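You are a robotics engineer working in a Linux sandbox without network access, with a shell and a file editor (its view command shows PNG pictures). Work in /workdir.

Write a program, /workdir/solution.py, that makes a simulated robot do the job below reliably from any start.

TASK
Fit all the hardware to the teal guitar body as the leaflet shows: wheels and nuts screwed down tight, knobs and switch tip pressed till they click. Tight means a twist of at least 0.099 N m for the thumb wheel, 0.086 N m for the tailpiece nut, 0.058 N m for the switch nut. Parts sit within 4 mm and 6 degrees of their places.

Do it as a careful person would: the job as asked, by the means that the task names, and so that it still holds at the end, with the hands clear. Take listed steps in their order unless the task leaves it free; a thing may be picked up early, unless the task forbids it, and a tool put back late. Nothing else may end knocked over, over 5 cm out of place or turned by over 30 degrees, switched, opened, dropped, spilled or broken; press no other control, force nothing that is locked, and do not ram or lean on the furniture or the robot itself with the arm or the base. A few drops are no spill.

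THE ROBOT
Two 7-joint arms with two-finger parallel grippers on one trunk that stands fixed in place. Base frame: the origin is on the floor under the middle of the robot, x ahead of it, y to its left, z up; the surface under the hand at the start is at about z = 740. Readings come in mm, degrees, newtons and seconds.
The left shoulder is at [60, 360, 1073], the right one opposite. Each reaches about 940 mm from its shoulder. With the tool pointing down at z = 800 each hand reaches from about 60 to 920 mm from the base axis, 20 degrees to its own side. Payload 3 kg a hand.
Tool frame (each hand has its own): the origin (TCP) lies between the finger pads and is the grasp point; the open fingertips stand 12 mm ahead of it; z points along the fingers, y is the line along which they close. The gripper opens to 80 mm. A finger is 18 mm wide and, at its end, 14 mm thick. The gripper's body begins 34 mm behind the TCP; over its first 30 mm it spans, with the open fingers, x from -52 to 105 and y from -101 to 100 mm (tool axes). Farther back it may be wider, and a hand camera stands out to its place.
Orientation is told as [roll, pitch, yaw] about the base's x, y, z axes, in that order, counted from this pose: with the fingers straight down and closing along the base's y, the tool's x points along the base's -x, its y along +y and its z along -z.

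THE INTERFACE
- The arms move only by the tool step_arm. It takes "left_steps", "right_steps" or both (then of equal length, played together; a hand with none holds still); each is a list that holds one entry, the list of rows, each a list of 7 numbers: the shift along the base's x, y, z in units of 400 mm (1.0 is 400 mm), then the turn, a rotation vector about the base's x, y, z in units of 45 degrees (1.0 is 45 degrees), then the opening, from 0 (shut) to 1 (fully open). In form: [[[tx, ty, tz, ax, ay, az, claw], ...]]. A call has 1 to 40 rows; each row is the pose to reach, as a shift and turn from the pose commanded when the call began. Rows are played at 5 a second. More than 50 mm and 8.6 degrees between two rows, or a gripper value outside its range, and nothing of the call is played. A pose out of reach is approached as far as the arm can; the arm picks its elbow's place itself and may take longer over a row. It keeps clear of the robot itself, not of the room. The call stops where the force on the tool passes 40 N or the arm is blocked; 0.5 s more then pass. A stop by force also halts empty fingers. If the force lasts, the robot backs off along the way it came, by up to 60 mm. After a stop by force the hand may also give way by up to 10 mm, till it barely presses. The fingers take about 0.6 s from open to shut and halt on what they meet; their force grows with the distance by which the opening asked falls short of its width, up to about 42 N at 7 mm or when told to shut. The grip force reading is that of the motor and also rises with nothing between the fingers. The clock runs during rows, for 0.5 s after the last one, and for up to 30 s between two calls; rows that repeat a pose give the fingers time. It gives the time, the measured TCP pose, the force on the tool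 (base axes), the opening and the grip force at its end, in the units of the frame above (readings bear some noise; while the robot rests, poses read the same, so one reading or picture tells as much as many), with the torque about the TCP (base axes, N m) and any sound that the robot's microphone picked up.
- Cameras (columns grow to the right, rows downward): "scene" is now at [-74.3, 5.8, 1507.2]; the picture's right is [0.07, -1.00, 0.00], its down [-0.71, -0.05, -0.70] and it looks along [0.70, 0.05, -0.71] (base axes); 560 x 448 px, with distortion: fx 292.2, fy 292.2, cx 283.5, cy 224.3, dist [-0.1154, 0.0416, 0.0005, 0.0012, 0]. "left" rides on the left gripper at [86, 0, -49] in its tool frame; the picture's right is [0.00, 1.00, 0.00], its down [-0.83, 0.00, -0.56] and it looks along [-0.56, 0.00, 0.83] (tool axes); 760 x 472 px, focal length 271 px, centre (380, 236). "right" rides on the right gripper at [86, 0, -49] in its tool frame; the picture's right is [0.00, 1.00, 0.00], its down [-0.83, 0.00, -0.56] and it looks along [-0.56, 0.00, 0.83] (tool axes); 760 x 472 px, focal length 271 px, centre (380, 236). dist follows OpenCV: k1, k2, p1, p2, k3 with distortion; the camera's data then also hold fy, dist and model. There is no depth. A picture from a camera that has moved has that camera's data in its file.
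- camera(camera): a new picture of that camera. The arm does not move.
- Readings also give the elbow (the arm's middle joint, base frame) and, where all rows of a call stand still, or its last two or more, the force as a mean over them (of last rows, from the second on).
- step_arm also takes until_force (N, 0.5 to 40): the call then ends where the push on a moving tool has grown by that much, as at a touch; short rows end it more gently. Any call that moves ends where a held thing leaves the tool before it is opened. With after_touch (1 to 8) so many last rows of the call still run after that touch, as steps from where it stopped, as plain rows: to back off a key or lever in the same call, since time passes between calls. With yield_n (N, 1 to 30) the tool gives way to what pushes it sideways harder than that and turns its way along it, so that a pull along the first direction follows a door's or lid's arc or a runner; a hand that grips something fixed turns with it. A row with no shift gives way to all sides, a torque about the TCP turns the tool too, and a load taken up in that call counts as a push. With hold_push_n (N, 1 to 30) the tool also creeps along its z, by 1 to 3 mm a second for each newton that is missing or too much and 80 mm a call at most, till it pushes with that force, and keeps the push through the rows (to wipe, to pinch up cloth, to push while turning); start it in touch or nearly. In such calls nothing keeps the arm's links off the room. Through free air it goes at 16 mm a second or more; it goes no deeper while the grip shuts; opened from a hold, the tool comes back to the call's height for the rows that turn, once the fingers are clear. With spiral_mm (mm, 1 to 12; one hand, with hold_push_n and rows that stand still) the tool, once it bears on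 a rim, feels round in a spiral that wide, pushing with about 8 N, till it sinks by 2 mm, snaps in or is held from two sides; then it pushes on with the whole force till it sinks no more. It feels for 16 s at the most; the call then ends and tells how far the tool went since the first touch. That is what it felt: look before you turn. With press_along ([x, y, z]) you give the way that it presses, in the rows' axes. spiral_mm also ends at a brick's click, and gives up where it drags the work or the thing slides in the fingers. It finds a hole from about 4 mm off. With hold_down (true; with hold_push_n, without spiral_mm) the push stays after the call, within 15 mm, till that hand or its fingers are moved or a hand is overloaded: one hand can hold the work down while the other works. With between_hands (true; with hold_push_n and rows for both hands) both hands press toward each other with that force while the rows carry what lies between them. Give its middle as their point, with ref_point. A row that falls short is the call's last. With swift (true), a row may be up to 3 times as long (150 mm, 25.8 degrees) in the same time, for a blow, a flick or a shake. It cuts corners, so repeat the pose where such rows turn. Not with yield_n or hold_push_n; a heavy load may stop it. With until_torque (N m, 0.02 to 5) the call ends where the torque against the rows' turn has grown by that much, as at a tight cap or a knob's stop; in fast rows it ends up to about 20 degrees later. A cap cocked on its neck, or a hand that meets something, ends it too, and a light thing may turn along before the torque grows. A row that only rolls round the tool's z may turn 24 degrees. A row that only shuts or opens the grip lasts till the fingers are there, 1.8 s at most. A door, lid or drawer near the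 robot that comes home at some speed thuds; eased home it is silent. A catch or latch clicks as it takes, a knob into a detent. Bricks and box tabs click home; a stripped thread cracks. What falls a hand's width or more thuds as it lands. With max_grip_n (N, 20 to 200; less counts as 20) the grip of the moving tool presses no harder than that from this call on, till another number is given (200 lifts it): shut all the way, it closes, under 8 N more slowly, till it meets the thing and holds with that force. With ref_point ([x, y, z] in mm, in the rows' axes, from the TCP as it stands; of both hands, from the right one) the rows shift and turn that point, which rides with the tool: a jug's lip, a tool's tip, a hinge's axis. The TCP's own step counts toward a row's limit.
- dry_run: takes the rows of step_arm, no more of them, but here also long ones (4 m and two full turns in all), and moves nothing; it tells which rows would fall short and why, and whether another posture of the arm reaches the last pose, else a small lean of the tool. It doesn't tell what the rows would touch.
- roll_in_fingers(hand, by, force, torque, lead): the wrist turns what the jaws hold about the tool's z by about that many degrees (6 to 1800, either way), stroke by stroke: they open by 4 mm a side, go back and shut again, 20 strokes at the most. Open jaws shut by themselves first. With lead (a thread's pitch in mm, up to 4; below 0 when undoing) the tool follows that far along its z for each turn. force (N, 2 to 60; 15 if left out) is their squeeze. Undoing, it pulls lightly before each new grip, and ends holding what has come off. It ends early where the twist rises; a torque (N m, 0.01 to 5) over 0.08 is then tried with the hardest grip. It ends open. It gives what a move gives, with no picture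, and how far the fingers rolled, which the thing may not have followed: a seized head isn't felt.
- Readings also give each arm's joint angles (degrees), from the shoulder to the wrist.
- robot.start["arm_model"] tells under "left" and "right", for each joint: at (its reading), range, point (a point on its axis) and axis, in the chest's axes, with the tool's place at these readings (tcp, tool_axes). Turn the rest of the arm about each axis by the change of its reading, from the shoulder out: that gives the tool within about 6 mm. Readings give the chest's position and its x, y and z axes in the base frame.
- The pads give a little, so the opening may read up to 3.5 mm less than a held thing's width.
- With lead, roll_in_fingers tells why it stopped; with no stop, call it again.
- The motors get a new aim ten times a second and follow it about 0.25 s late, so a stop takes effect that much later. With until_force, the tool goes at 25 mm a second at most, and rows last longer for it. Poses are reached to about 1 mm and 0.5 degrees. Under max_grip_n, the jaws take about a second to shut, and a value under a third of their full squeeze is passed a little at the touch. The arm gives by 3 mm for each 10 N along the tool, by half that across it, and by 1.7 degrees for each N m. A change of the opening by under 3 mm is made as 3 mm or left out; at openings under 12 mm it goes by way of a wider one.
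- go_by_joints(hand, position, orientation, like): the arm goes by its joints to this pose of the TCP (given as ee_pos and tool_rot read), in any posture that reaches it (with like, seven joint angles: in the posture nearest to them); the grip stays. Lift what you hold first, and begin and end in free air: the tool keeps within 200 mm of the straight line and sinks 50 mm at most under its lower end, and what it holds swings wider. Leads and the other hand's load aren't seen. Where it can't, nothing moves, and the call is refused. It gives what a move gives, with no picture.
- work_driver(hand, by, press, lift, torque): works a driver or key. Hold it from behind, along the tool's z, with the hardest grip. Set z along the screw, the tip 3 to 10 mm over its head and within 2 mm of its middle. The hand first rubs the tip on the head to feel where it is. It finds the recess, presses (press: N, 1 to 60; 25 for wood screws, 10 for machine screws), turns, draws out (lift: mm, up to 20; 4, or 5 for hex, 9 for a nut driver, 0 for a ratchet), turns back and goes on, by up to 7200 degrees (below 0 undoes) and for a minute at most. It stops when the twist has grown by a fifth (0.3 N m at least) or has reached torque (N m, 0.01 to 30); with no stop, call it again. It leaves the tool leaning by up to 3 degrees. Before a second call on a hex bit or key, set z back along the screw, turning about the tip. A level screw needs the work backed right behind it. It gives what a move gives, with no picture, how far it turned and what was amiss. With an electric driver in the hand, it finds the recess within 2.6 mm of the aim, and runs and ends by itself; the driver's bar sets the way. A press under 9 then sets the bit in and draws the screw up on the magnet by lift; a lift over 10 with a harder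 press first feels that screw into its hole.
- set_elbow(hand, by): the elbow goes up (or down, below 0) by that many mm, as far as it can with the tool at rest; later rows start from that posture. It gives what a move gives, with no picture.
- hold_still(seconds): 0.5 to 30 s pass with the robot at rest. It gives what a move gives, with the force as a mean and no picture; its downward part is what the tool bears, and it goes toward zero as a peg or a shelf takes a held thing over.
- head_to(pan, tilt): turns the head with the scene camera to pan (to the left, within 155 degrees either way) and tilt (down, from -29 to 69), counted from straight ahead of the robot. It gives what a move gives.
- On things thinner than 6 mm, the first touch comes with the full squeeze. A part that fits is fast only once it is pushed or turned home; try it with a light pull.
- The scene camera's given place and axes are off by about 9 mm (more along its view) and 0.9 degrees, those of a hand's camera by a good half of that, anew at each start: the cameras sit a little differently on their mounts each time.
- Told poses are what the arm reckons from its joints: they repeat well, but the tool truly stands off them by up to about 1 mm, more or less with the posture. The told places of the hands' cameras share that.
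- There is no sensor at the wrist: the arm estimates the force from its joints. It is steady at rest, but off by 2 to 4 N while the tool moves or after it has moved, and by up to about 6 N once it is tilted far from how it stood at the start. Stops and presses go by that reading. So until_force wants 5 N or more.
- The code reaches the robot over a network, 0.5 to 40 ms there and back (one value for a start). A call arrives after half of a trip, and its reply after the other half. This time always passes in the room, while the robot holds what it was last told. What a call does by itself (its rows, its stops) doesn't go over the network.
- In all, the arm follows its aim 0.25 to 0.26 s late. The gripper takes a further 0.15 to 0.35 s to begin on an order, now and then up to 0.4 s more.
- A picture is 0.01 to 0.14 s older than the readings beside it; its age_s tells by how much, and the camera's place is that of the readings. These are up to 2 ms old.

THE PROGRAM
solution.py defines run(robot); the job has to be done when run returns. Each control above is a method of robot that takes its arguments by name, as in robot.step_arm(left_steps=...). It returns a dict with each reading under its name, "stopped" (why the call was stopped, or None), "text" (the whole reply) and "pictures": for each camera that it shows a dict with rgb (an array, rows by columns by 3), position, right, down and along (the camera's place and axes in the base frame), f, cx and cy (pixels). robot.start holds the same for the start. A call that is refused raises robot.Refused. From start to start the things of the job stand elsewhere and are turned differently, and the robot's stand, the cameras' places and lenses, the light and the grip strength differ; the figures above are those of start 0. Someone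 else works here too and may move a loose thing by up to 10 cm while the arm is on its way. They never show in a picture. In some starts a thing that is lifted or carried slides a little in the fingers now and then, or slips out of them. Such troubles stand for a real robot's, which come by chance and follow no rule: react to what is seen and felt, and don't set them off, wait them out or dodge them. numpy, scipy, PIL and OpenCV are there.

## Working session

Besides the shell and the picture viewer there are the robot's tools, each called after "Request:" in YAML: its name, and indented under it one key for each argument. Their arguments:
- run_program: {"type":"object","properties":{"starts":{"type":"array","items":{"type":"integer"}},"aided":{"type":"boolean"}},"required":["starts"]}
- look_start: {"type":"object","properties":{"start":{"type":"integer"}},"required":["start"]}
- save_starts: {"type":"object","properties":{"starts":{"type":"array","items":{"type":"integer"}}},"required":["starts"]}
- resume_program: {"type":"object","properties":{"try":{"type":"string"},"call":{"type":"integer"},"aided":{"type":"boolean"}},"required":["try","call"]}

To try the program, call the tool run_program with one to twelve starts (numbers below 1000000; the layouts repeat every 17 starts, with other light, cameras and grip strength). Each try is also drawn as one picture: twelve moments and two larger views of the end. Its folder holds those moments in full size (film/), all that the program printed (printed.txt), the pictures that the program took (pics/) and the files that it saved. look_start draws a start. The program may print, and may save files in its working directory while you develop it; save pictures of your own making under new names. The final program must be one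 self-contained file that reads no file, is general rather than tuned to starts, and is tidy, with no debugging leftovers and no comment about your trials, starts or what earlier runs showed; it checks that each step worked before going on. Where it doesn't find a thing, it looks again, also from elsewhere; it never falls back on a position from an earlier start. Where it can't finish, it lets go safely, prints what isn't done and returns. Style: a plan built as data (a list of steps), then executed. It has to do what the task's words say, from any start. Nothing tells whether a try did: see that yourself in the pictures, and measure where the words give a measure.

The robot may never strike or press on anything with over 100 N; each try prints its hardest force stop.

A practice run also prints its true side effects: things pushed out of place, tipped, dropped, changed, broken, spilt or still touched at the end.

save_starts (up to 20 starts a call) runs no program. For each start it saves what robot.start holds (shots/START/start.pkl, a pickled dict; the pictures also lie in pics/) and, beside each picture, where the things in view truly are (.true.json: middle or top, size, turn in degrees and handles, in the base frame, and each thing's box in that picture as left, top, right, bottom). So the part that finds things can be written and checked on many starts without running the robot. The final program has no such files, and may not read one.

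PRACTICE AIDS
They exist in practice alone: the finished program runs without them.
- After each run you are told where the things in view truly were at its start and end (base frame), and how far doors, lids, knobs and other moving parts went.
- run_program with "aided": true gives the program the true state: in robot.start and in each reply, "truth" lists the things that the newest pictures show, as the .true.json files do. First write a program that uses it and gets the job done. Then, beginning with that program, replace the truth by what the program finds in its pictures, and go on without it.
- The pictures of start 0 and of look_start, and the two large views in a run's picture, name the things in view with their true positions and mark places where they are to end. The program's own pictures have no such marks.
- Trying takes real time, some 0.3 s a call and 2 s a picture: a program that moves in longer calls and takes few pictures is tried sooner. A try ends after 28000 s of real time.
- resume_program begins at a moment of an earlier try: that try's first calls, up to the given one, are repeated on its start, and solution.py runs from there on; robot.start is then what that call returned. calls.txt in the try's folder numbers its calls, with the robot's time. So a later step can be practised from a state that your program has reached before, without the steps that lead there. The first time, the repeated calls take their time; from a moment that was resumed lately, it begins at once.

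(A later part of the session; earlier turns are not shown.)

```bash
cd /workdir; cat src/40_find.py src/45_parts.py src/47_room.py
```

```text
# ---------------------------------------------------------------------------------------------
# Finding things
# ---------------------------------------------------------------------------------------------


def level_grid(centre, half, cell, z):
    x, y = (np.arange(c - h, c + h + cell / 2, cell) for c, h in zip(centre, np.broadcast_to(half, 2)))
    return np.stack(np.meshgrid(x, y, [z], indexing='ij'), -1)[:, :, 0]


def edge_responses(view, grid):
    """For each of eight directions, how clearly an edge runs that way at each point of a level grid."""
    pixels = view.project(grid).astype(np.float32)
    uu, uv, vv = np.moveaxis(view.sample(pixels, view.structure), 2, 0)
    per_x, per_y = np.gradient(pixels, axis=(0, 1))
    seen, responses = view.frames(grid), []
    for turn in np.arange(8, dtype=np.float32) * np.pi / 8:
        u, v = np.moveaxis(per_x * np.cos(turn) + per_y * np.sin(turn), 2, 0)
        along = np.abs(uu * u * u + 2 * uv * u * v + vv * v * v) / (u * u + v * v + 1e-9)
        response = (np.sqrt(np.abs(uu + vv - along)) - 1.3 * np.sqrt(along)) / EDGE_STRENGTH
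        responses.append(np.where(seen, np.clip(response, 0, 1), 0.2).astype(np.float32))
    return responses


def match_level(view, edges, centre, half, z, yaws, cell):
    """Slides level edges over the plane at z. Gives the grid, and per cell the best score and its yaw."""
    border = int(np.linalg.norm(edges[:, :2], axis=1).max() / cell) + 2
    grid = level_grid(centre, np.asarray(half) + border * cell, cell, z)
    responses = {height: edge_responses(view, grid + (0, 0, height)) for height in set(edges[:, 2])}
    grid = grid[border:-border, border:-border]
    best, best_yaw = np.zeros((2, *grid.shape[:2]), np.float32)
    for yaw in yaws:
        turned, score = moved(pose(yaw=yaw), edges), np.zeros_like(best)
        ways = np.round(np.arctan2(turned[:, 4], turned[:, 3]) * 8 / np.pi).astype(int) % 8
        for (i, j), height, way in zip(np.round(turned[:, :2] / cell).astype(int) + border, edges[:, 2], ways):
            score += responses[height][way][i:i + score.shape[0], j:j + score.shape[1]]
        best_yaw[score > best] = yaw
        best = np.maximum(best, score)
    return grid, best / len(edges), best_yaw


def shifted(frame, x):
    """The frame moved by x, y and z, and turned about its own upright by the yaw."""
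    result = pose(yaw=x[3]) @ frame
    result[:3, 3] = frame[:3, 3] + x[:3]
    return result


def spot_teal(view):
    """Roughly where the body lies: the middle of the largest teal patch on the plane of its top."""
    grid = level_grid((600, 0), (450, 700), 5, BODY_TOP)
    teal = is_teal(view.sample(view.project(grid))) & view.frames(grid)
    labels, count = ndimage.label(ndimage.binary_opening(teal, iterations=2))
    areas = np.bincount(labels.ravel())[1:] * 25
    return grid[labels == areas.argmax() + 1].mean(0) if count and areas.max() > 25000 else None


class Body:
    """The guitar body. `parts` are the solids of the parts that are fitted, `doubtful` of one that may be."""

    def __init__(self, frame):
        self.frame, self.parts, self.doubtful = frame, {}, []

    @property
    def solids(self):
        """What stands on its top."""
        return [solid.placed(self.frame) for solid in (*FITTINGS, *self.parts.values())]

    @property
    def bulk(self):
        return [solid.placed(self.frame) for solid in BULK]

    def pocket_at(self, point, margin=0.0):
        """The pocket, grown by the margin, that the point lies in or over; or None."""
        pockets = (pocket.placed(self.frame) for pocket in POCKETS)
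        return next((pocket for pocket in pockets if pocket.distance(point[None])[0] < margin), None)

    def room(self, points):
        """How far the points are from its wood. Room over its top and its pockets' floors counts tenfold."""
        rooms = [outside_by(np.c_[self.off_outline(points), 10 * (points[:, 2] - BODY_TOP)])]
        for pocket in POCKETS:
            local = within(self.frame @ pocket.frame, points)
            rooms.append(np.c_[pocket.half[:2] - np.abs(local[:, :2]), 10 * local[:, 2]].min(1))
        return np.max(rooms, axis=0)

    def relief(self):
        """The height of its wood and of what stands on it, on a grid of 2 mm in its own frame."""
        grid = level_grid((0, 0), 300, 2, 0)
        points = grid.reshape(-1, 3)
        heights = np.where(self.off_outline(carry(self.frame, points)) < 0, 0, TABLE - BODY_TOP)
        for pocket in POCKETS:
            heights[pocket.distance(points) < 0] = pocket.frame[2, 3]
        for solid in (*FITTINGS, *self.parts.values()):
            under = solid.distance(points + (0, 0, solid.frame[2, 3] + solid.half[2])) < -0.9
            heights[under] = np.maximum(heights[under], solid.frame[2, 3] + solid.height)
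        return heights.reshape(grid.shape[:2])

    def off_outline(self, points):
        """How far the points lie outside its outline, seen from above."""
        cells = (within(self.frame, points)[:, :2] + 300) / 4
        return ndimage.map_coordinates(OFF_OUTLINE, cells.T, order=1, mode='nearest')

    def covered(self, view):
        """An image that is 1 where the view ought to show its bare top and doesn't, and 0 elsewhere."""
        bare = np.zeros(view.tones.shape[:2], np.float32)
        cv2.fillPoly(bare, [view.project(carry(self.frame, OUTLINE[:, :3])).astype(np.int32)], 1)
        shapes = [carry(solid.frame, solid.corners()) for solid in self.solids + view.blinds]
        shapes += [carry(self.frame @ pocket.frame, pocket.rim(-pocket.frame[2, 3])[:, :3]) for pocket in POCKETS]
        for shape in shapes:
            cv2.fillConvexPoly(bare, cv2.convexHull(view.project(shape).astype(np.int32)), 0)
        return cv2.erode(bare, np.ones((5, 5))) * ~view.teal

    def edges(self, view, frame):
        """The edges of the body and of the round parts on it that the view would show, were it at that frame."""
        eye = within(frame, view.eye)
        far = OUTLINE[:, 4] * (eye[0] - OUTLINE[:, 0]) + 10 < OUTLINE[:, 3] * (eye[1] - OUTLINE[:, 1])
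        own = np.vstack([RECESSES, OUTLINE[far]] + [solid.edges(eye)[0] for solid in FITTINGS])
        parts = [*self.parts.values(), *self.doubtful]
        edges = np.vstack([unhidden(own, eye, parts, 1.5)]
                          + [solid.edges(eye)[0][::2] for solid in self.parts.values() if solid.round])
        edges = edges[view.shows(carry(frame, edges[:, :3]))]
        return unhidden(edges, eye, FITTINGS + parts)

    def track(self, view, guess):
        """The frame near the guess that fits the view, and the share of its edges found there."""
        fits = []
        for offset in ((0, 0), (4, 0), (-4, 0), (0, 4), (0, -4)):
            start = guess @ pose((*offset, 0))
            place = functools.partial(shifted, start)
            frame = place(fit_edges(lambda x: [(view, self.edges(view, place(x)), place)],
                                    (5, 5, 0.3, 3), (8, 6, 4, 3, 2, 1.5)))
            support = view.support(moved(frame, self.edges(view, frame)))
            fits.append((frame, support.sum() / max(len(support), 60)))
            if fits[-1][1] > 0.7:
                break
        return max(fits, key=lambda fit: fit[1])

    def search(self, view, centre, half, yaws):
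        """The best frame in a square of the plane and among the yaws, and the share of its edges found."""
        grid, score, yaw = match_level(view, np.vstack([RECESSES[::2], OUTLINE]), centre, half, BODY_TOP, yaws, 2.0)
        best = np.unravel_index(score.argmax(), score.shape)
        return self.track(view, pose(grid[best], yaw[best]))


def pad_sightings(views, mount):
    for view in views:
        def on_tool(x, view=view):
            view.remount(mount + x[:6])
            return view.tool
        yield view, pad_edges(view.gap), on_tool


def mount_from_pads(views):
    """How a camera sits on its mount, from where it sees the dark pads beside the white fingers."""
    shifts = np.array(list(itertools.product(range(-14, 15), range(-14, 15), range(-26, 27, 2))), float)
    pairs = [((8.8, 11.8, z), (8.8, 6.5, z), 0.7) for z in (7, 2, -3)]
    pairs += [((x, 11, -8), (x, 5, -6), 0.7) for x in (4, -4)]
    pairs += [((8.8, y, 12), (8.8, y, 7.5), 0.3) for y in (4, 7)]
    score = 0
    for view, side, (light, dark, cap) in itertools.product(views, (1, -1), pairs):
        local = within(HAND_CAMERA, (np.array([light, dark]) + (0, view.gap / 2, 0)) * (1, side, 1))
        local = local[:, None] - shifts
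        pixels = local[..., :2] / local[..., 2:] * view.picture['f'] + (view.picture['cx'], view.picture['cy'])
        step = -np.diff(view.sample(pixels - 0.5).mean(2), axis=0)[0]
        score = score + np.minimum(step if cap > 0.5 else np.abs(step), cap)
    mount = np.r_[shifts[np.argmax(score)], 0, 0, 0]
    return mount + fit_edges(lambda x: pad_sightings(views, mount), MOUNT_SPREAD, (5, 4, 3, 2, 2))


def calibrate(views, body, mount):
    """Refines a camera's mount on the pads and the body. Gives it, and the share of edges found."""
    def sightings(x):
        yield from pad_sightings(views, mount)
        for view in views:
            def on_body(x, view=view):
                view.remount(mount + x[:6])
                return shifted(body.frame, x[6:])
            yield view, body.edges(view, on_body(x))[::2], on_body
    x = fit_edges(sightings, MOUNT_SPREAD + (4, 4, 0.6, 2), (12, 10, 8, 6, 5, 4, 3, 2, 1.5, 1.5))
    share = min(view.support(moved(place(x), edges)).mean() for view, edges, place in sightings(x))
    body.frame = shifted(body.frame, x[6:])
    return mount + x[:6], share


@dataclass(eq=False)
class Part:
    """A part at a frame. `tilt` is the way it lies, or will lie once it is put down.

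    One that is `askew` has come to rest on or against other things.
    """
    kind: Kind
    frame: np.ndarray
    tilt: int = 0
    score: float = 1.0
    askew: bool = False

    @property
    def ground(self):
        """The frame under its middle, which is level unless it is askew."""
        return self.frame @ np.linalg.inv(self.kind.rest(self.tilt))

    @property
    def on_stand(self):
        return self.kind.stand and abs(self.ground[2, 3] - TABLE - self.kind.stand) < 1.2

    @property
    def on_body(self):
        return self.ground[2, 3] > TABLE + 10 and not self.on_stand

    @property
    def top(self):
        return self.ground[2, 3] + self.kind.extent(self.tilt)[2]

    @property
    def turns(self):
        """The period of its yaw as it lies, or 0 where the yaw doesn't matter."""
        return 360 if self.tilt == 90 or self.tilt and self.kind.long else 0 if self.kind.solid.round else 180

    @property
    def reversed(self):
        """The same shape at the same place, with its top and its underside exchanged."""
        return replace(self.kind.lying(180 - self.tilt, self.ground[:3, 3], heading(self.ground) + 180), score=self.score)

    @property
    def solid(self):
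        return self.kind.solid.placed(self.frame)

    @property
    def middle(self):
        return carry(self.frame, (0, 0, self.kind.solid.height / 2))

    @property
    def width(self):
        """Its size along the y of the frame that it is given in: between the fingers, for a held part."""
        return 2 * self.kind.solid.half[np.abs(self.frame[1, :3]).argmax()]

    def edges(self, view, screens=()):
        """The outline, creases and marks that the view would show of it."""
        return [unhidden(edges[view.shows(edges[:, :3])], view.eye, screens, 1.0)
                for edges in self.solid.edges(view.eye)]


def refine(part, views, screens=(), reaches=(4, 3, 2, 1.5), spread=None):
    """The part, shifted and turned about its middle till its edges fit the views.

    Unless it is askew or a spread is given for the shift and the turn, it stays on its support.
    """
    centre = pose(part.middle, heading(part.frame))

    def place(x):
        return centre @ nudge(x) @ np.linalg.inv(centre) @ part.frame

    def sightings(x):
        for view in views:
            edges = np.vstack(replace(part, frame=place(x)).edges(view, screens))
            yield view, moved(np.linalg.inv(place(x)), edges), place
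    free = (5, 5, 6, 20, 20, 15) if part.askew else (3, 3, 0.2, 0.01, 0.01, 6 if part.turns else 0.01)
    return replace(part, frame=place(fit_edges(sightings, spread or free, reaches)))


def colour_at(view, edges, teal_counts):
    """The median log colour at the points, or None if there are none."""
    if not len(edges):
        return None
    tones = view.sample(view.project(edges[None, :, :3]))[0]
    return np.median(tones if teal_counts or is_teal(tones).all() else tones[~is_teal(tones)], axis=0)


def colour_match(part, view):
    """How well the part's top and sides, against what lies round it, have its colour; from 0 to 1.

    The body has colours of its own: there, orange is judged by itself, and other parts only have to stand out.
    """
    solid = part.solid
    sides = moved(solid.frame, solid.rim(0.4 * solid.height, 0.2))
    sides = sides[~solid.hides(sides[:, :3], view.eye, -0.5)]
    around = moved(solid.frame, solid.rim(0, -9))
    around = around[~solid.hides(around[:, :3], view.eye, 3)]
    top = moved(solid.frame, solid.rim(solid.height, solid.inset + 2))
    top, sides, around = (colour_at(view, edges, part.on_body) for edges in (top, sides, around))
    faces = np.array([top, top if sides is None else sides])
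    red, green, blue = (faces - (0 if around is None else around)).T
    if part.on_body and part.kind.colour == 'orange':
        return float(np.clip((faces[:, 0] - faces[:, 1]).mean() / 0.15 - 1.3, 0, 1))
    if part.on_body:
        return 0.0 if is_teal(top) else min(np.abs([red, green, blue]).max() / 0.3, 1)
    light = (red + green + blue) / 3
    tints = {'top': light[0], 'darkest': light.min(), 'redness': (red - green).max(),
             'warmth': (red - blue).max(), 'top warmth': (red - blue)[0]}
    return max(np.prod([np.clip(min(tints[tint] - low, high - tints[tint]) / 0.15 + 1, 0, 1)
                        for tint, (low, high) in look.items()]) for look in COLOURS[part.kind.colour])


def shape_match(part, view, screens=()):
    """How well the view shows the part's edges, from 0 to 1, and what share of its outline is in sight.

    The short edges of a box count as much as its long ones.
    """
    outline, creases, marks = part.edges(view, screens)
    groups = [(outline, 3), (creases, 1), (marks, 2)]
    if not part.solid.round:
        sides = np.vstack([outline, creases])
        long = np.abs(sides[:, 3:] @ part.frame[:3, 1]) > 0.9
        groups = [(sides[long], 2), (sides[~long], 2), (marks, 2)]
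    groups = [(view.support(edges, 0.7 if part.solid.round else 1.2).mean(), weight)
              for edges, weight in groups if len(edges) > 3]
    match = sum(support * weight for support, weight in groups) / max(1, sum(weight for _, weight in groups))
    return match, len(outline) / len(part.solid.edges(view.eye)[0])


def spot_contrast(part, view):
    """How much the part's spots stand out from the face round them, were it lying that way."""
    contrasts = []
    for x, y, z, radius in part.kind.spots:
        probes = np.vstack([circle(x, y, z, 0.25 * radius), circle(x, y, z, radius + 1.3)])[:, :3]
        shifts = level_grid((0, 0), 1.8, 0.6, 0).reshape(-1, 1, 3)
        tones = view.sample(view.project(carry(part.frame, probes + shifts)))
        middle, (low, high) = tones[:, :10].mean(1), np.percentile(tones[:, 10:], (10, 90), axis=1)
        contrasts.append(np.maximum(low - middle, middle - high).max())
    return float(np.percentile(contrasts, 75))


def appraise(part, views, screens=()):
    """The part with its score: how surely the views show it there. Near views count most."""
    scores, weights = [0.0], [1e-9]
    for view in views:
        match, share = shape_match(part, view, screens)
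        if share > 0.5:
            scores.append(match * colour_match(part, view))
            weights.append((300 * share / np.linalg.norm(view.eye - part.middle)) ** 3)
    return replace(part, score=float(np.average(scores, weights=weights)))


def propose(view, model, centre, half, base):
    """Places on the level `base` at which the view may show a part that lies like the model."""
    solid, (x, y, z) = model.kind.solid, model.kind.extent(model.tilt)
    if model.tilt % 180:
        edges = np.vstack([rectangle(0, 0, height, x, y) for height in ((z / 2,) if solid.round else (0, z))])
    else:
        edges = np.vstack([solid.rim(z, solid.inset), solid.rim(0), *(solid.marks if len(solid.marks) < 3 else ())])
    cell, yaws = (1.25, range(0, model.turns // 2 or 1, 15)) if solid.round else (2.0, range(0, 180, 3))
    grid, score, yaw = match_level(view, edges[::1 + len(edges) // 90], centre, half, base, yaws, cell)
    peaks = np.argwhere((score == ndimage.maximum_filter(score, 7)) & (score > 0.35))
    for i, j in sorted(peaks, key=lambda peak: -score[tuple(peak)]):
        for flip in range(0, model.turns or 1, 180):
            yield model.kind.lying(model.tilt, (*grid[i, j, :2], base), yaw[i, j] + flip)


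def find_parts(views, models, centre, half, base, allowed, screens=()):
    """The parts like these models that the views may show on the level `base`, or on their stands."""
    for model, view in itertools.product(models, views):
        for level in {base, base + model.kind.stand}:
            likely = (part for part in propose(view, model, centre, half, level) if allowed(part)
                      and view.shows(part.middle[None])[0] and colour_match(part, view) > 0.3)
            for part in itertools.islice(likely, 8):
                part = refine(part, [view], screens, (7, 5, 3, 2) if part.tilt != part.kind.tilt else (3, 2))
                yield appraise(refine(part, views, screens, (2, 1.5)), views, screens)


def askew_part(kind, middle, turn):
    """The part with that middle and those axes, named by the way of lying that it is nearest to."""
    _, y, z = (turn if turn[2, 2] > 0 else turn * (-1, 1, -1)).T
    if kind.solid.round:
        y = np.cross((0, 0, 1), z) / np.hypot(*z[:2])
    frame = pose(middle - z * kind.solid.height / 2)
    frame[:3, :3] = np.transpose([np.cross(y, z), y, z])
    if frame[2, 0] > 0:
        frame = frame @ pose(yaw=180)
    return Part(kind, frame, 90 if kind.may_tip and -frame[2, 0] > frame[2, 2] else 0, askew=True)


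def find_askew(views, kind, body, swarms=12, size=100):
    """The parts of a kind that may lean on the body or on what stands on it.

    Swarms of poses set out from where all views show something strange. Of each swarm, the poses
    that fit the pictures best are kept, varied less and less, and let down on the body's relief.
    """
    grid, covers = level_grid((0, 0), 220, 3, 15), [body.covered(view) for view in views]
    odds = np.min([ndimage.gaussian_filter(view.sample(view.project(carry(body.frame, grid)), cover), 4)
                   for view, cover in zip(views, covers)], axis=0).ravel() ** 2
    if odds.max() < 0.003:
        return
    solid, relief, chance, count = kind.solid, body.relief(), np.random.default_rng(0), swarms * size
    edges = moved(pose((0, 0, -solid.half[2])), np.vstack([solid.rim(0), solid.rim(solid.height), *solid.marks[:2]]))
    edges, core = edges[::1 + len(edges) // 90], (solid.core() - (0, 0, solid.half[2]))[::2]
    places = chance.choice(grid.reshape(-1, 3), count, p=odds / odds.sum())
    turns = Rotation.from_euler('yz', chance.uniform(-1, 1, (count, 2)) * (90 if kind.may_tip else 45, 180), degrees=True)
    for spread in np.geomspace(1, 0.15, 30):
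        places = (places + chance.normal(0, 6 * spread, (count, 3))) * (1, 1, 0)
        turns = Rotation.from_rotvec(chance.normal(0, 10 * spread, (count, 3)), degrees=True) * turns
        axes = turns.as_matrix().transpose(0, 2, 1)
        x, y, z = np.moveaxis(core @ axes + places[:, None], 2, 0)
        places[:, 2] = (ndimage.map_coordinates(relief, [x / 2 + 150, y / 2 + 150], order=0) - z).max(1)
        places[:, 2] += chance.normal(1, 1.5, count)
        inner, outer = (carry(body.frame, points @ axes + places[:, None]) for points in (core, edges[:, :3]))
        merits = sum(view.nearness(outer, edges[:, 3:] @ axes @ body.frame[:3, :3].T, 12 * spread)
                     + view.sample(view.project(inner), cv2.GaussianBlur(cover / 2 - view.teal, (0, 0), 8 * spread)).mean(1)
                     for view, cover in zip(views, covers))
        best = np.argsort(-merits.reshape(swarms, size))[:, np.arange(size) % (size // 3)]
        best = (best + size * np.arange(swarms)[:, None]).ravel()
        places, turns = places[best], turns[best]
    screens = body.bulk + body.solids
    for place, turn in zip(places[::size], turns[::size].as_matrix()):
        part = askew_part(kind, carry(body.frame, place), body.frame[:3, :3] @ turn)
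        part = appraise(refine(part, views, screens, (5, 4, 3, 2, 1.5)), views, screens)
        if part.score > 0.68:
            yield replace(part, score=0.9 * part.score)


def likeliest(parts, wanted):
    """The parts that are likely enough, best first, each at a place of its own.

    A part beyond the wanted kinds has to be the likelier.
    """
    chosen = []
    for part in sorted(parts, key=lambda part: -part.score):
        surplus = [other.kind for other in chosen].count(part.kind) >= wanted.count(part.kind)
        if part.score > (0.6 if surplus else 0.35) and not any(overlap(part, other) for other in chosen):
            chosen.append(part)
    return chosen


def overlap(a, b):
    """Whether two parts would take up the same room, seen from above."""
    return any(p.solid.distance(np.r_[q.middle[:2], p.middle[2]][None], filled=True)[0] < 0.7 * q.kind.solid.half[0]
               for p, q in ((a, b), (b, a)))


def find_table_front(views, body):
    """The x of the table's front edge: the last long, straight edge before the body. None if unseen."""
    grid = level_grid((body.frame[0, 3] - 270, body.frame[1, 3]), (150, 560), 1.5, TABLE)
    beside = np.abs(grid[0, :, 1] - body.frame[1, 3]) > 230
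    along_y = np.max([edge_responses(view, grid)[4] for view in views], axis=0)[:, beside].mean(1)
    rows = np.flatnonzero(along_y > 0.7)
    return grid[rows[-1], 0, 0] - 2 if len(rows) else None


def find_table_side(views, front, middle, sign):
    """The y at which the table ends on that side of the middle, or at which it leaves the arms' reach."""
    grid = level_grid((front + 260, middle + sign * 480), (240, 100), 1.5, TABLE)[:, ::sign]
    along_x = np.max([edge_responses(view, grid)[0] for view in views], axis=0).mean(0)
    return grid[0, np.append(np.flatnonzero(along_x > 0.85), -1)[0], 1]


def find_leaflet(views, wall, body):
    """The frame of the leaflet that leans before the wall, and the share of its edges found."""
    places = level_grid((wall - 210, body.frame[1, 3]), (70, 280), 4, TABLE).reshape(-1, 1, 3)
    edges, trials = LEAFLET_EDGES[::3], []
    for yaw in range(-8, 9, 2):
        turned, score = moved(pose(yaw=yaw), edges), 0
        for view in views:
            pixels = view.project(places + turned[:, :3])
            u, v = np.moveaxis(view.project(places + turned[:, :3] + turned[:, 3:]) - pixels, 2, 0)
            uu, uv, vv = np.moveaxis(view.sample(pixels, view.structure), 2, 0)
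            along = np.abs(uu * u * u + 2 * uv * u * v + vv * v * v) / (u * u + v * v + 1e-9)
            response = np.clip((np.sqrt(np.abs(uu + vv - along)) - 1.3 * np.sqrt(along)) / EDGE_STRENGTH * 2, 0, 1)
            score = score + np.where(view.frames(places + turned[:, :3]), response, 0.2).mean(1)
        trials.append((score.max(), yaw, places[score.argmax(), 0]))
    _, yaw, place = max(trials, key=lambda trial: trial[0])
    guess = pose(place, yaw)

    def sightings(x):
        for view in views:
            edges = LEAFLET_EDGES[view.shows(carry(shifted(guess, x), LEAFLET_EDGES[:, :3]))]
            yield view, edges, lambda x: shifted(guess, x)
    x = fit_edges(sightings, (5, 5, 0.5, 2), (4, 3, 2, 2))
    support = np.concatenate([view.support(moved(place(x), edges)) for view, edges, place in sightings(x)])
    return shifted(guess, x), support.sum() / max(len(support), 150)
```

```bash
cd /workdir; cat src/50_arm.py src/60_bench.py
```

```text
# ---------------------------------------------------------------------------------------------
# The arms
# ---------------------------------------------------------------------------------------------

FULL_GRIP, FIRM_GRIP, LIGHT_GRIP = 200, 34, 20
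TOUCH = 7.0


class Trouble(Exception):
    """Something didn't go as it should."""


class Arm:
    """One arm. `held` is the part in its fingers, in the tool's frame."""

    def __init__(self, robot, side):
        self.robot, self.side, self.sign = robot, side, 1 if side == 'left' else -1
        self.shoulder = np.array([60, 360 * self.sign, 1073])
        self.mid_wrist = -45 * self.sign
        self.rest = np.array([330.0, 560 * self.sign, 1000, 0, 0])
        self.mount, self.held, self.clicked = np.zeros(6), None, False
        self.read(robot.start)
        self.opening, self.plain_joints = self.gap, self.joints

    def read(self, reply):
        at, angles, self.joints, force, torque, self.gap = (reply[f'{self.side}_{name}'] for name in (
            'ee_pos', 'tool_rot', 'joint angles', 'ft_force', 'ft_torque', 'finger_gap'))
        self.tool = pose(at)
        self.tool[:3, :3] = Rotation.from_euler('xyz', angles, degrees=True).as_matrix() * (-1, 1, -1)
        wound = self.bearing(at) + self.sign * self.joints[6]
        self.aim = np.r_[at, wound + wrap(angles[2] - wound), angles[1]]
        self.push, self.twist = force[2], torque[2]
        self.clicked |= any(row.startswith('heard') and ('snap' in row or 'click' in row)
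                            for row in reply['text'].splitlines())

    def bearing(self, point):
        return np.degrees(np.arctan2(point[1] - self.shoulder[1], point[0] - self.shoulder[0]))

    def winding(self, aim):
        """How far the wrist is wound from the middle of its range at the aim."""
        tool = tool_pose(aim)
        wrist = carry(tool, (0, 0, -210))
        forearm = (wrist - self.shoulder - (0, 0, 0.2 * apart(wrist, self.shoulder))) @ tool[:3, :2]
        plain = aim[3] - self.bearing(wrist)
        return plain + wrap(np.degrees(np.arctan2(-forearm[1], -forearm[0])) - plain) - self.mid_wrist

    def wind(self, aim):
        """The aim, with its yaw counted as the wrist has to wind for it."""
        return aim - (0, 0, 0, 360 * round(self.winding(aim) / 360), 0)

    def reaches(self, aim, spare=1.0):
        """Whether the aim lies within the arm's reach and the wrist's range, with something to spare."""
        tool = tool_pose(aim)
        wrist = carry(tool, (0, 0, -210)) - self.shoulder
        along = wrist @ tool[:3, 2]
        stretch = np.hypot(along, np.linalg.norm(wrist - along * tool[:3, 2]) - 88)
        return (214 + 10 * spare < stretch < 718 - 10 * spare and abs(self.winding(aim)) < 158 - 20 * spare
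                and self.sign * aim[1] > -320)

    def rows(self, stations):
        """The rows that lead to the stations. A turn of over 180 degrees keeps its sense."""
        rows = []
        for aim in stations:
            turn = Rotation.from_matrix(tool_pose(aim)[:3, :3] @ self.tool[:3, :3].T).as_rotvec(degrees=True)
            if abs(aim[3] - self.aim[3]) > 150 and turn[2] * (aim[3] - self.aim[3]) < 0:
                turn *= 1 - 360 / np.linalg.norm(turn)
            rows.append([*(aim[:3] - self.aim[:3]) / 400, *turn / 45])
        return rows

    def steps(self, rows):
        return {f'{self.side}_steps': [[[*map(float, row), float(np.clip(self.opening / 80, 0, 1))] for row in rows]]}

    def can_follow(self, aims):
        rows = self.rows(between([self.aim, *aims], 150, 45))
        return len(rows) <= 40 and 'fall short' not in self.robot.dry_run(**self.steps(rows))['text']

    def play(self, rows, **options):
        """Plays the rows, and tells whether they ran to their end."""
        try:
            reply = self.robot.step_arm(**self.steps(rows), **options)
        except self.robot.Refused as refusal:
            raise Trouble(f'a move was refused: {refusal}') from refusal
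        self.read(reply)
        if self.held and (self.gap < 3 or 'left the tool' in str(reply['stopped'])):
            name, self.held = self.held.kind.name, None
            raise Trouble(f'the {name} has left the fingers')
        return not reply['stopped']

    def spans(self, width):
        """Whether the shut fingers have a thing of that width between them."""
        return width - 4 < self.gap < width + 2.5

    def go(self, *aims, stride=35.0, swing=8.0, **options):
        """Moves through the aims, and tells whether it did so without a stop."""
        stations = between([self.aim, *aims], stride, swing)
        return all(self.play(self.rows(stations[first:first + 25]), **options) for first in range(0, len(stations), 25))

    def move(self, *aims, **options):
        """Moves through the aims in free air, and makes sure that it has arrived."""
        if not self.go(*aims, **options):
            raise Trouble(f'the {self.side} hand was stopped on its way')
        if np.abs(self.aim - aims[-1]).max() > 8:
            raise Trouble(f'the {self.side} hand fell short of its aim')

    def feel_to(self, *aims, stride=5.0):
        """Moves slowly through the aims till it touches something. Tells whether it met nothing."""
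        return self.go(*aims, stride=stride, until_force=TOUCH)

    def roll(self, by, sink=0.0, swing=23.0):
        """Turns the upright hand about its own axis, and lets it sink as it turns."""
        last = np.r_[0, 0, -sink / 400, -self.tool[:3, 2] * by / 45]
        if not self.play(np.linspace(0, last, int(abs(by) / swing) + 2)[1:]):
            raise Trouble(f'the {self.side} hand was stopped as it turned')

    def unwind(self):
        """Goes to rest by the joints, in the posture that the arm began with."""
        with contextlib.suppress(self.robot.Refused):
            self.read(self.robot.go_by_joints(hand=self.side, position=self.rest[:3].tolist(), orientation=[0, 0, 0],
                                              like=list(self.plain_joints)))

    def stay(self, count=1, **options):
        return self.play(np.zeros((count, 6)), **options)

    def open(self, gap):
        self.held, self.opening = None, min(gap, 80.0)
        self.stay(2)

    def close(self, force=FULL_GRIP):
        """Shuts the fingers. A jolt halts them, so they may have to be told again."""
        self.opening = 0.0
        for _ in range(3):
            if self.stay(3, max_grip_n=force):
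                break

    def look(self):
        self.stay()
        return View(self.robot.camera(camera=self.side)['pictures'][self.side], self.aim[:3], self.gap, self.mount)


def camera_aim(eye, yaw, pitch):
    """The aim that brings the hand's camera to the given point."""
    return np.r_[np.subtract(eye, carry(tool_pose((0, 0, 0, yaw, pitch)), HAND_CAMERA[:3, 3])), yaw, pitch]


def backed(aim, height):
    """The aim, drawn back along the fingers till the TCP is at least at that height."""
    along = tool_pose(aim)[:3, 2]
    return aim + np.r_[along, 0, 0] * max(0.0, height - aim[2]) / along[2]


def lifted(aim, by):
    return aim + (0, 0, by, 0, 0)


# ---------------------------------------------------------------------------------------------
# What is known of the table, and planning among those things
# ---------------------------------------------------------------------------------------------

CARRY_LEVEL = BODY_TOP + 42
STEEPEST, FLATTEST = 50, -30


@dataclass(frozen=True)
class Grip:
    """A way to take a part: the tool's yaw from the part's, a skew on top of that, and its pitch.

    The TCP lies `along` from the part's middle, and the open fingers leave `room` on each side.
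    They span the whole part, or pinch the `wall` on that side (1 or -1) of its window. A part that
    is askew is taken `rise` over its middle. One that is put down from this grip is tilted less by `righting`.
    """
    turn: float
    pitch: float = 0.0
    skew: float = 0.0
    along: float = 0.0
    room: float = 7.0
    righting: int = 0
    wall: int = 0
    rise: float = 0.0

    def width(self, part):
        """The size of what comes between the fingers."""
        axis = 0 if self.turn % 180 else 1
        whole = part.kind.extent(part.tilt)[axis]
        return (whole - part.kind.solid.window[axis]) / 2 if self.wall else whole

    def slope(self, part):
        """The sine of the part's slope from one finger to the other."""
        return abs((part.ground @ pose(yaw=self.turn))[2, 1])

    def spot(self, part):
        """The middle of what comes between the fingers, in the frame under the part."""
        across = self.wall * (replace(self, wall=0).width(part) - self.width(part)) / 2
        return carry(pose(yaw=self.turn), (self.along, across, part.kind.extent(part.tilt)[2] / 2))

    def aim(self, part):
        """Where the hand takes the part. One that sticks out of a pocket can be taken by its ends, from outside it."""
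        (x, y, z), base, height = carry(part.ground, self.spot(part)), part.ground[2, 3], part.kind.extent(part.tilt)[2]
        hold = max(0.6 * height, height - 15) if part.tilt % 180 or self.righting else part.kind.hold
        by_its_ends = part.tilt == 90 and self.turn % 180 and part.top > BODY_TOP + 5
        lowest = max(base if part.on_body else TABLE, BODY_TOP if by_its_ends else 0) + fingers_below(self.pitch) + 0.8
        return np.array([x, y, z + self.rise if part.askew else max(base + hold, lowest),
                         heading(part.ground) + self.turn + self.skew, self.pitch])

    def opening(self, part):
        skew, lean = np.radians(abs(self.skew)), self.slope(part) * part.kind.extent(part.tilt)[2]
        return min(80, round(self.width(part) / np.cos(skew) + FINGER_WIDTH * np.tan(skew) + lean + 2 * self.room))

    def held(self, part, aim):
        """The part in the tool's frame, once the fingers have closed at the aim and squared it."""
        tool, (x, _, z) = tool_pose(aim), part.ground[:3, 2] @ pose(yaw=aim[3])[:3, :3]
        spot, turn = carry(part.ground, self.spot(part)), self.turn % (part.turns or 1)
        squared = part.kind.lying(part.tilt, -carry(pose(yaw=-self.turn), self.spot(part)), -turn)
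        frame = np.linalg.inv(tool) @ pose(spot, aim[3], np.degrees(np.arctan2(x, z))) @ squared.frame
        frame[1, 3] -= within(tool, spot)[1]
        return Part(part.kind, frame, part.tilt - self.righting)


def turns_of(part):
    """The yaws from the part's own at which the fingers span it."""
    return (90, 270) if part.kind.long else range(0, 360, 90 if part.turns else 15)


def grips_of(part, pitches, skews=(0,), alongs=(0,)):
    """Groups of grips with these pitches, skews and offsets, the plainest first."""
    ways = sorted(itertools.product(pitches, skews, alongs), key=lambda way: np.abs(way).sum())
    return [[Grip(turn, pitch, *way, room) for turn in turns_of(part)
             for way in set(itertools.product((skew, -skew), (along, -along)))]
            for (pitch, skew, along), room in itertools.product(ways, (7, 4))]


def leaning_grips(part):
    """Groups of grips for a part that is askew, at which both pads meet it. The deepest come first."""
    height = part.kind.extent(part.tilt)[2]
    sides = [(turn, 0) for turn in turns_of(part)]
    sides += itertools.product((0, 90, 180, 270), (1, -1)) if part.kind.solid.window else ()
    groups = [[Grip(turn, pitch, 0, sign * along, room, 0, wall, rise) for turn, wall in sides for sign in {1, -1 if along else 1}]
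              for pitch, rise, along, room in itertools.product((0, 15, -15, 30), (6, 10, height / 2 + 8), (0, 6, 20), (7, 4))]
    groups = [[grip for grip in grips if grip.slope(part) * grip.width(part) < height / 2 + 4
               and abs(grip.along) < 0.3 * replace(grip, turn=grip.turn + 90, wall=0).width(part)] for grips in groups]
    return [grips for grips in groups if grips]


def useful_grips(part):
    """Groups of grips with which the part can be set in or, where it has fallen over, be righted.

    A long part is righted by standing it on its end, and taking it anew from there.
    """
    if part.askew:
        return []
    if part.tilt == 0:
        return grips_of(part, (0, 10, -10, 20, -20))
    if part.tilt == part.kind.tilt:
        return [[Grip(0, STEEPEST)]]
    if part.tilt == ON_END:
        return [[Grip(90, STEEPEST - 90, along=-6, righting=ON_END)]]
    if part.kind.long:
        return [[Grip(90, STEEPEST, along=part.kind.solid.half[1] - 15, righting=part.tilt - ON_END)]]
    turns = range(0, 360, part.turns or 15)
    return [[Grip(turn, STEEPEST, along=5, room=room, righting=90) for turn in turns] for room in (7, 4)]


def moving_grips(part):
    """Groups of grips with which the part can be moved to another spot."""
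    if part.askew:
        return leaning_grips(part)
    alongs = (0, 15, 30) if part.kind.long else (0, 4, 8)
    return grips_of(part, (0, 10, -10, 20, -20, 30, -28, 38, 46, 50), (0, 20, 35, 50) if part.turns else (0,), alongs)


class Bench:
    """The body, the loose parts and the fixed things, and ways for a hand among them.

    `misses` are parts that were taken to be there and could not be had, and `bad_aims` grips that
    failed. `level` is the height at which a hand passes over everything.
    """

    def __init__(self):
        self.body, self.front, self.sides, self.leaflet = None, None, None, None
        self.loose, self.fixtures, self.stand, self.lumps = [], [], [], []
        self.caution, self.level = 1.0, CARRY_LEVEL
        self.out_of_reach, self.misses, self.bad_aims = [], [], []

    def furnish(self, front, sides, leaflet, width):
        """Takes note of the table, and of the wall, the sill and the leaflet with its prop, with margins."""
        self.front, self.sides = front, sides
        self.leaflet = span((0, 195), (-width / 2, width / 2), (0, 300)).placed(leaflet)
        self.fixtures = [span((front + 595, 2000), (-2000, 2000), (0, 2000)),
                         span((front + 534, 2000), (leaflet[1, 3], 2000), (847, 888))]
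        self.fixtures += [span((-4, depth), (-half, half), (-8, 301)).placed(leaflet @ LEAFLET_FACE)
                          for depth, half in ((12, width / 2 + 3), (180, width / 2 - 80))]

    def note_parts(self, parts):
        """Takes these as the loose parts. A part that lies on its stand tells where that is."""
        self.loose = parts
        for part in parts:
            if part.on_stand and part.score > 0.45:
                self.stand = [Solid(size, pose((*part.middle[:2], TABLE))) for size in ((60, 9), (24, 26))]

    def parts_of(self, kind, least):
        """The loose parts of a kind that have at least that score."""
        return [part for part in self.loose if part.kind is kind and part.score > least]

    def exchange(self, part, *others):
        """Takes these, or nothing, in the place of a loose part."""
        self.note_parts([known for known in self.loose if known is not part] + list(others))

    def missed(self, part):
        """How often a part of that kind was missed there. A miss of one that lay otherwise counts half."""
        return sum(1 if miss.tilt == part.tilt else 0.5 for miss in self.misses
                   if miss.kind is part.kind and np.linalg.norm(miss.middle - part.middle) < 5)

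    def as_known(self, part):
        """A part just seen, as it was put down if its two ends look alike, and less likely for each miss there."""
        exchanged = any(known.kind is part.kind and apart(known.middle, part.middle) < 22
                        and known.frame[:3, 2] @ part.frame[:3, 2] < -0.5 for known in self.loose)
        return replace(part.reversed if exchanged and not part.kind.spots else part, score=part.score * 0.8 ** self.missed(part))

    def may_lie(self, part):
        """Whether a loose part can lie like that: on bare table, on its stand, on the body or in a pocket."""
        point, (x, y, base) = part.middle[None], part.ground[:3, 3]
        if part.askew:
            return part.on_body and part.ground[2, 2] > 0.5
        if not part.on_body:
            return (self.front < x < self.front + 590 and self.sides[0] < y < self.sides[1]
                    and self.body.off_outline(point)[0] > 4 and self.leaflet.distance(point)[0] > 2
                    and (part.on_stand or all(solid.distance(point)[0] > 0 for solid in self.stand)))
        pocket = self.body.pocket_at(point[0], 0 if base < BODY_TOP - 10 else -8) if part.solid.round else None
        return (abs(base - (pocket or self.body).frame[2, 3]) < 3 and self.body.off_outline(point)[0] < 0
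                and all(solid.distance(point)[0] > 4 for solid in self.body.solids))

    @property
    def solids(self):
        loose = [part.solid for part in self.loose if part.score > 0.45]
        return self.fixtures + self.stand + self.lumps + loose + (self.body.solids if self.body else [])

    def clearance(self, aims, opening, held=None):
        """The least room round the hand and what it holds, at these aims.

        Room over the table counts tenfold, as its height is well known.
        """
        points = hand_points(round(opening))
        points = np.vstack([points, held.solid.surface(8)]) if held else points
        points = np.vstack([carry(tool_pose(aim), points) for aim in aims])
        low = points[points[:, 2] < self.level + 10]
        rooms = [30, 10 * (points[:, 2].min() - TABLE)] + [solid.distance(points).min() for solid in self.fixtures]
        if len(low) and self.body:
            rooms.append(self.body.room(low).min())
            bounds = span(*zip(low.min(0), low.max(0)))
            rooms += [solid.distance(low).min() for solid in self.solids[len(self.fixtures):]
                      if bounds.distance(solid.frame[None, :3, 3])[0] < 30 + max(solid.size)]
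        return min(rooms)

    def above(self, aim, held=None):
        """The aim, drawn back till the hand and what it holds pass over everything."""
        points = hand_points(40) if held is None else np.vstack([hand_points(40), held.solid.surface(30)])
        return backed(aim, aim[2] + self.level - carry(tool_pose(aim), points)[:, 2].min())

    def approach_room(self, arm, aim, opening):
        """The room that the open hand has on its way down to the aim; none at all where it doesn't reach."""
        top = self.above(aim)
        if not (arm.reaches(aim, self.caution) and arm.reaches(top, self.caution / 2)) or any(
                other is arm and (np.abs(goal - top) < 25).all() for other, goal in self.out_of_reach):
            return -np.inf
        room = self.clearance([aim], opening)
        if room < -3:
            return room
        return min(room, self.clearance(between([aim, top], 20, 1), opening))

    def route(self, arm, goal, opening):
        """Aims that lead the hand from where it is to the goal, clear of everything."""
        start, level = arm.aim, max(arm.aim[2], goal[2])
        need = min(6, *(self.clearance([aim], opening, arm.held) - 1 for aim in (start, goal)))
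        depths = (420, 520) if self.front is None else self.front + np.array([300, 220, 140, 60])
        detours = [[np.r_[x, start[1], level, a[3:]], np.r_[x, goal[1], level, b[3:]]]
                   for a, b in ((start, goal), (start, start), (goal, goal)) for x in depths]
        for spare in (0.0, None):
            for detour in [[]] + detours:
                stations = between([start, *detour, goal], 20, 10)
                if ((spare is None or all(arm.reaches(aim, spare) for aim in stations))
                        and all(self.clearance([aim], opening, arm.held) >= need for aim in stations)
                        and arm.can_follow([*detour, goal])):
                    return [*detour, goal]
        self.out_of_reach.append((arm, goal))
        raise Trouble(f'no way is clear for the {arm.side} hand')

    def best_grip(self, arm, part, grips):
        """Of these grips the one with most room that winds the wrist least, or None."""
        def merit(grip):
            aim = arm.wind(grip.aim(part))
            failed = any((np.abs(wrap(aim - bad, np.array([1e4, 1e4, 1e4, 180, 360]))) < (3, 3, 3, 25, 5)).all() for bad in self.bad_aims)
            room = -np.inf if failed else self.approach_room(arm, aim, grip.opening(part))
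            return -np.inf if room < 2.5 * self.caution else min(room, grip.room - 0.7) - abs(aim[3] - arm.bearing(aim)) / 150
        merits = [merit(grip) for grip in grips]
        return grips[int(np.argmax(merits))] if np.isfinite(max(merits)) else None

    def seat_aim(self, arm, step, held, yaw, height):
        """The aim that brings the held part to a height over its place, as far as the fingers allow."""
        aim = arm.wind(aim_of(self.body.frame @ step.frame(height, yaw) @ np.linalg.inv(held.frame)))
        return lifted(aim, max(0, self.body.frame[2, 3] + fingers_below(aim[4]) + 0.9 - aim[2]))

    def seat_yaw(self, arm, step, held, least):
        """The yaw on the body at which that hand sets the held part in best, with at least that room; or None."""
        def merit(yaw):
            aim = self.seat_aim(arm, step, held, yaw, step.start)
            over = self.seat_aim(arm, step, held, yaw, CARRY_LEVEL - BODY_TOP)
            room = self.approach_room(arm, aim, held.width + 5) if arm.reaches(over) else -np.inf
            view_off = apart(carry(pose(aim[:3], aim[3]), (60, 0, 0)), self.body.frame[:3, 3])
            return -np.inf if room < least else min(room, 7) - view_off / 60 - abs(aim[3] - arm.bearing(aim)) / 150
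        yaws = range(0, 360, 15) if step.kind.solid.round else (0, 180)
        merits = [merit(yaw) for yaw in yaws]
        return yaws[int(np.argmax(merits))] if np.isfinite(max(merits)) else None

    def useful_grip(self, arms, part, step):
        """An arm and a grip that take the part and set it in or right it; or None."""
        for arm, grips in itertools.product(arms, useful_grips(part)):
            grip = self.best_grip(arm, part, grips)
            if grip and (grip.righting or self.seat_yaw(arm, step, grip.held(part, grip.aim(part)), 0) is not None):
                return arm, grip
        return None

    def table_room(self, spots):
        """How far these spots on the table are from its front edge and from all that stands on it."""
        return np.min([spots[:, 0] - self.front, self.body.off_outline(spots)]
                      + [solid.distance(spots) for solid in (self.leaflet, *self.solids)], axis=0)

    def way_to_draw(self, arms, part):
        """An arm, an aim at which its shut fingers press on the part, and a freer place to draw them to; or None."""
        others, pocket = copy.copy(self), self.body.pocket_at(part.middle)
        others.loose = [other for other in self.loose if other is not part]
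        if part.askew or part.solid.window or part.on_body and not (pocket and part.solid.round):
            return None
        if part.on_body:
            offset, leeway = within(pocket.frame, part.middle) * (1, 1, 0), pocket.half - (15.5, 10.5, 0)
            start = np.clip(offset, -leeway, leeway)
            start, end = carry(pocket.frame, [start, np.clip(start - offset, -leeway, leeway)])
            starts, yaws = [start], heading(pocket.frame) + np.array([90, -90])
        else:
            ends = circle(*part.middle, 36)[:, :3]
            end = ends[others.table_room(ends).argmax()]
            starts, yaws = list(np.linspace(part.middle, end, 11)[1:4]), range(0, 360, 15)
        for start in starts:
            ways = [(arm, arm.wind(np.r_[start[:2], part.top + FINGERTIP + 4, yaw, 0])) for arm in arms for yaw in yaws]
            merits = [min(others.approach_room(arm, aim, 0), 6) - abs(arm.winding(aim)) / 500 for arm, aim in ways]
            if max(merits) > (-1 if start is starts[-1] else 2):
                return (*ways[int(np.argmax(merits))], end)
        return None

    def put_downs(self, arm, held, near):
        """Aims at which the hand can put the held part on bare table, nearest first, and the part as it would lie."""
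        _, _, _, turn, pitch = aim_of(np.linalg.inv(held.ground))
        pitch = pitch if held.tilt == ON_END else np.clip(pitch, FLATTEST, STEEPEST)
        in_hand = replace(held, frame=tool_pose((0, 0, 0, turn, pitch)) @ held.frame)
        bottom = carry(in_hand.frame, held.kind.solid.corners())[:, 2].min()
        offset = np.r_[-in_hand.middle[:2], max(0.3 - bottom, fingers_below(pitch) + 0.8)]
        spots = level_grid((self.front + 210, np.mean(self.sides)), (130, np.ptp(self.sides) / 2 - 90), 28, TABLE + 4)
        spots = spots.reshape(-1, 3)
        room = self.table_room(spots) - max(held.kind.solid.size) / 2
        costs = np.linalg.norm(spots[:, :2] - near[:2], axis=1) - 6 * np.minimum(room, 45)
        for spot in spots[[i for i in np.argsort(costs) if room[i] > 12]]:
            for yaw in sorted(range(-180, 180, 30), key=abs):
                part = held.kind.lying(held.tilt, (*spot[:2], TABLE), yaw)
                aim = arm.wind(np.r_[carry(part.ground, offset), yaw + turn, pitch])
                if arm.reaches(aim, 2) and self.approach_room(arm, aim, min(80, held.width + 20)) > 5:
                    yield aim, part

    def way_to_take(self, arms, part, step):
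        """An arm and a grip for the part, and an aim to put it down at if it can't be set in at once; or None.

        Grips with little to spare are left out while the part may still be drawn clear.
        """
        useful = self.useful_grip(arms, part, step)
        if useful and not useful[1].righting:
            return (*useful, None)
        daring, others = copy.copy(self), copy.copy(self)
        daring.caution, others.loose = 0.25, [other for other in self.loose if other is not part and not other.on_body]
        benches = (self, daring) if part.on_body or self.missed(part) or not self.way_to_draw(arms, part) else (self,)
        ways = ((arm, grip) for bench, arm, grips in itertools.product(benches, arms, moving_grips(part))
                if (grip := bench.best_grip(arm, part, grips)))
        near = (part.middle + 2 * carry(self.body.frame, (*step.place, 0))) / 3
        for arm, grip in itertools.islice(itertools.chain([useful] if useful else [], ways), 8):
            put_downs = others.put_downs(arm, grip.held(part, grip.aim(part)), near)
            for aim, staged in itertools.islice(put_downs, 0, 600, 1 if part.turns or grip.righting else 5):
                if others.useful_grip([arm] if staged.tilt == ON_END else arms, staged, step):
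                    return arm, grip, aim
        return None

    def viewpoint(self, arms, point, eye):
        """An arm and an aim that have the point in sight from near the eye; or None."""
        ways = [(arm, arm.wind(self.above(np.r_[carry(pose(point, yaw), (shift, 0, 0)), yaw, pitch])))
                for arm in arms for yaw in range(0, 360, 20) for pitch, shift in ((0, 0), (25, 0), (50, 0), (50, 45))]
        ways.sort(key=lambda way: np.linalg.norm(carry(tool_pose(way[1]), HAND_CAMERA[:3, 3]) - eye) + 25 * arms.index(way[0]))
        return next((way for way in ways if self.approach_room(*way, 80) > 8), None)

    def upright_aims(self, arm, step, height, opening):
        """The longest run of yaws at which the upright hand has room over the step's place, as aims."""
        at = carry(self.body.frame, (*step.place, height))
        aims = [np.r_[at, arm.bearing(at) + wound, 0] for wound in arm.mid_wrist + np.arange(-144, 145, 12)]
        free = [arm.reaches(aim, 0.5) and arm.reaches(self.above(aim), 0.5)
                and self.clearance([aim, lifted(aim, 15)], opening) > 1 for aim in aims]
        runs = [[aim for aim, _ in run] for fits, run in itertools.groupby(zip(aims, free), lambda pair: pair[1]) if fits]
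        return max(runs, key=len, default=[])
```

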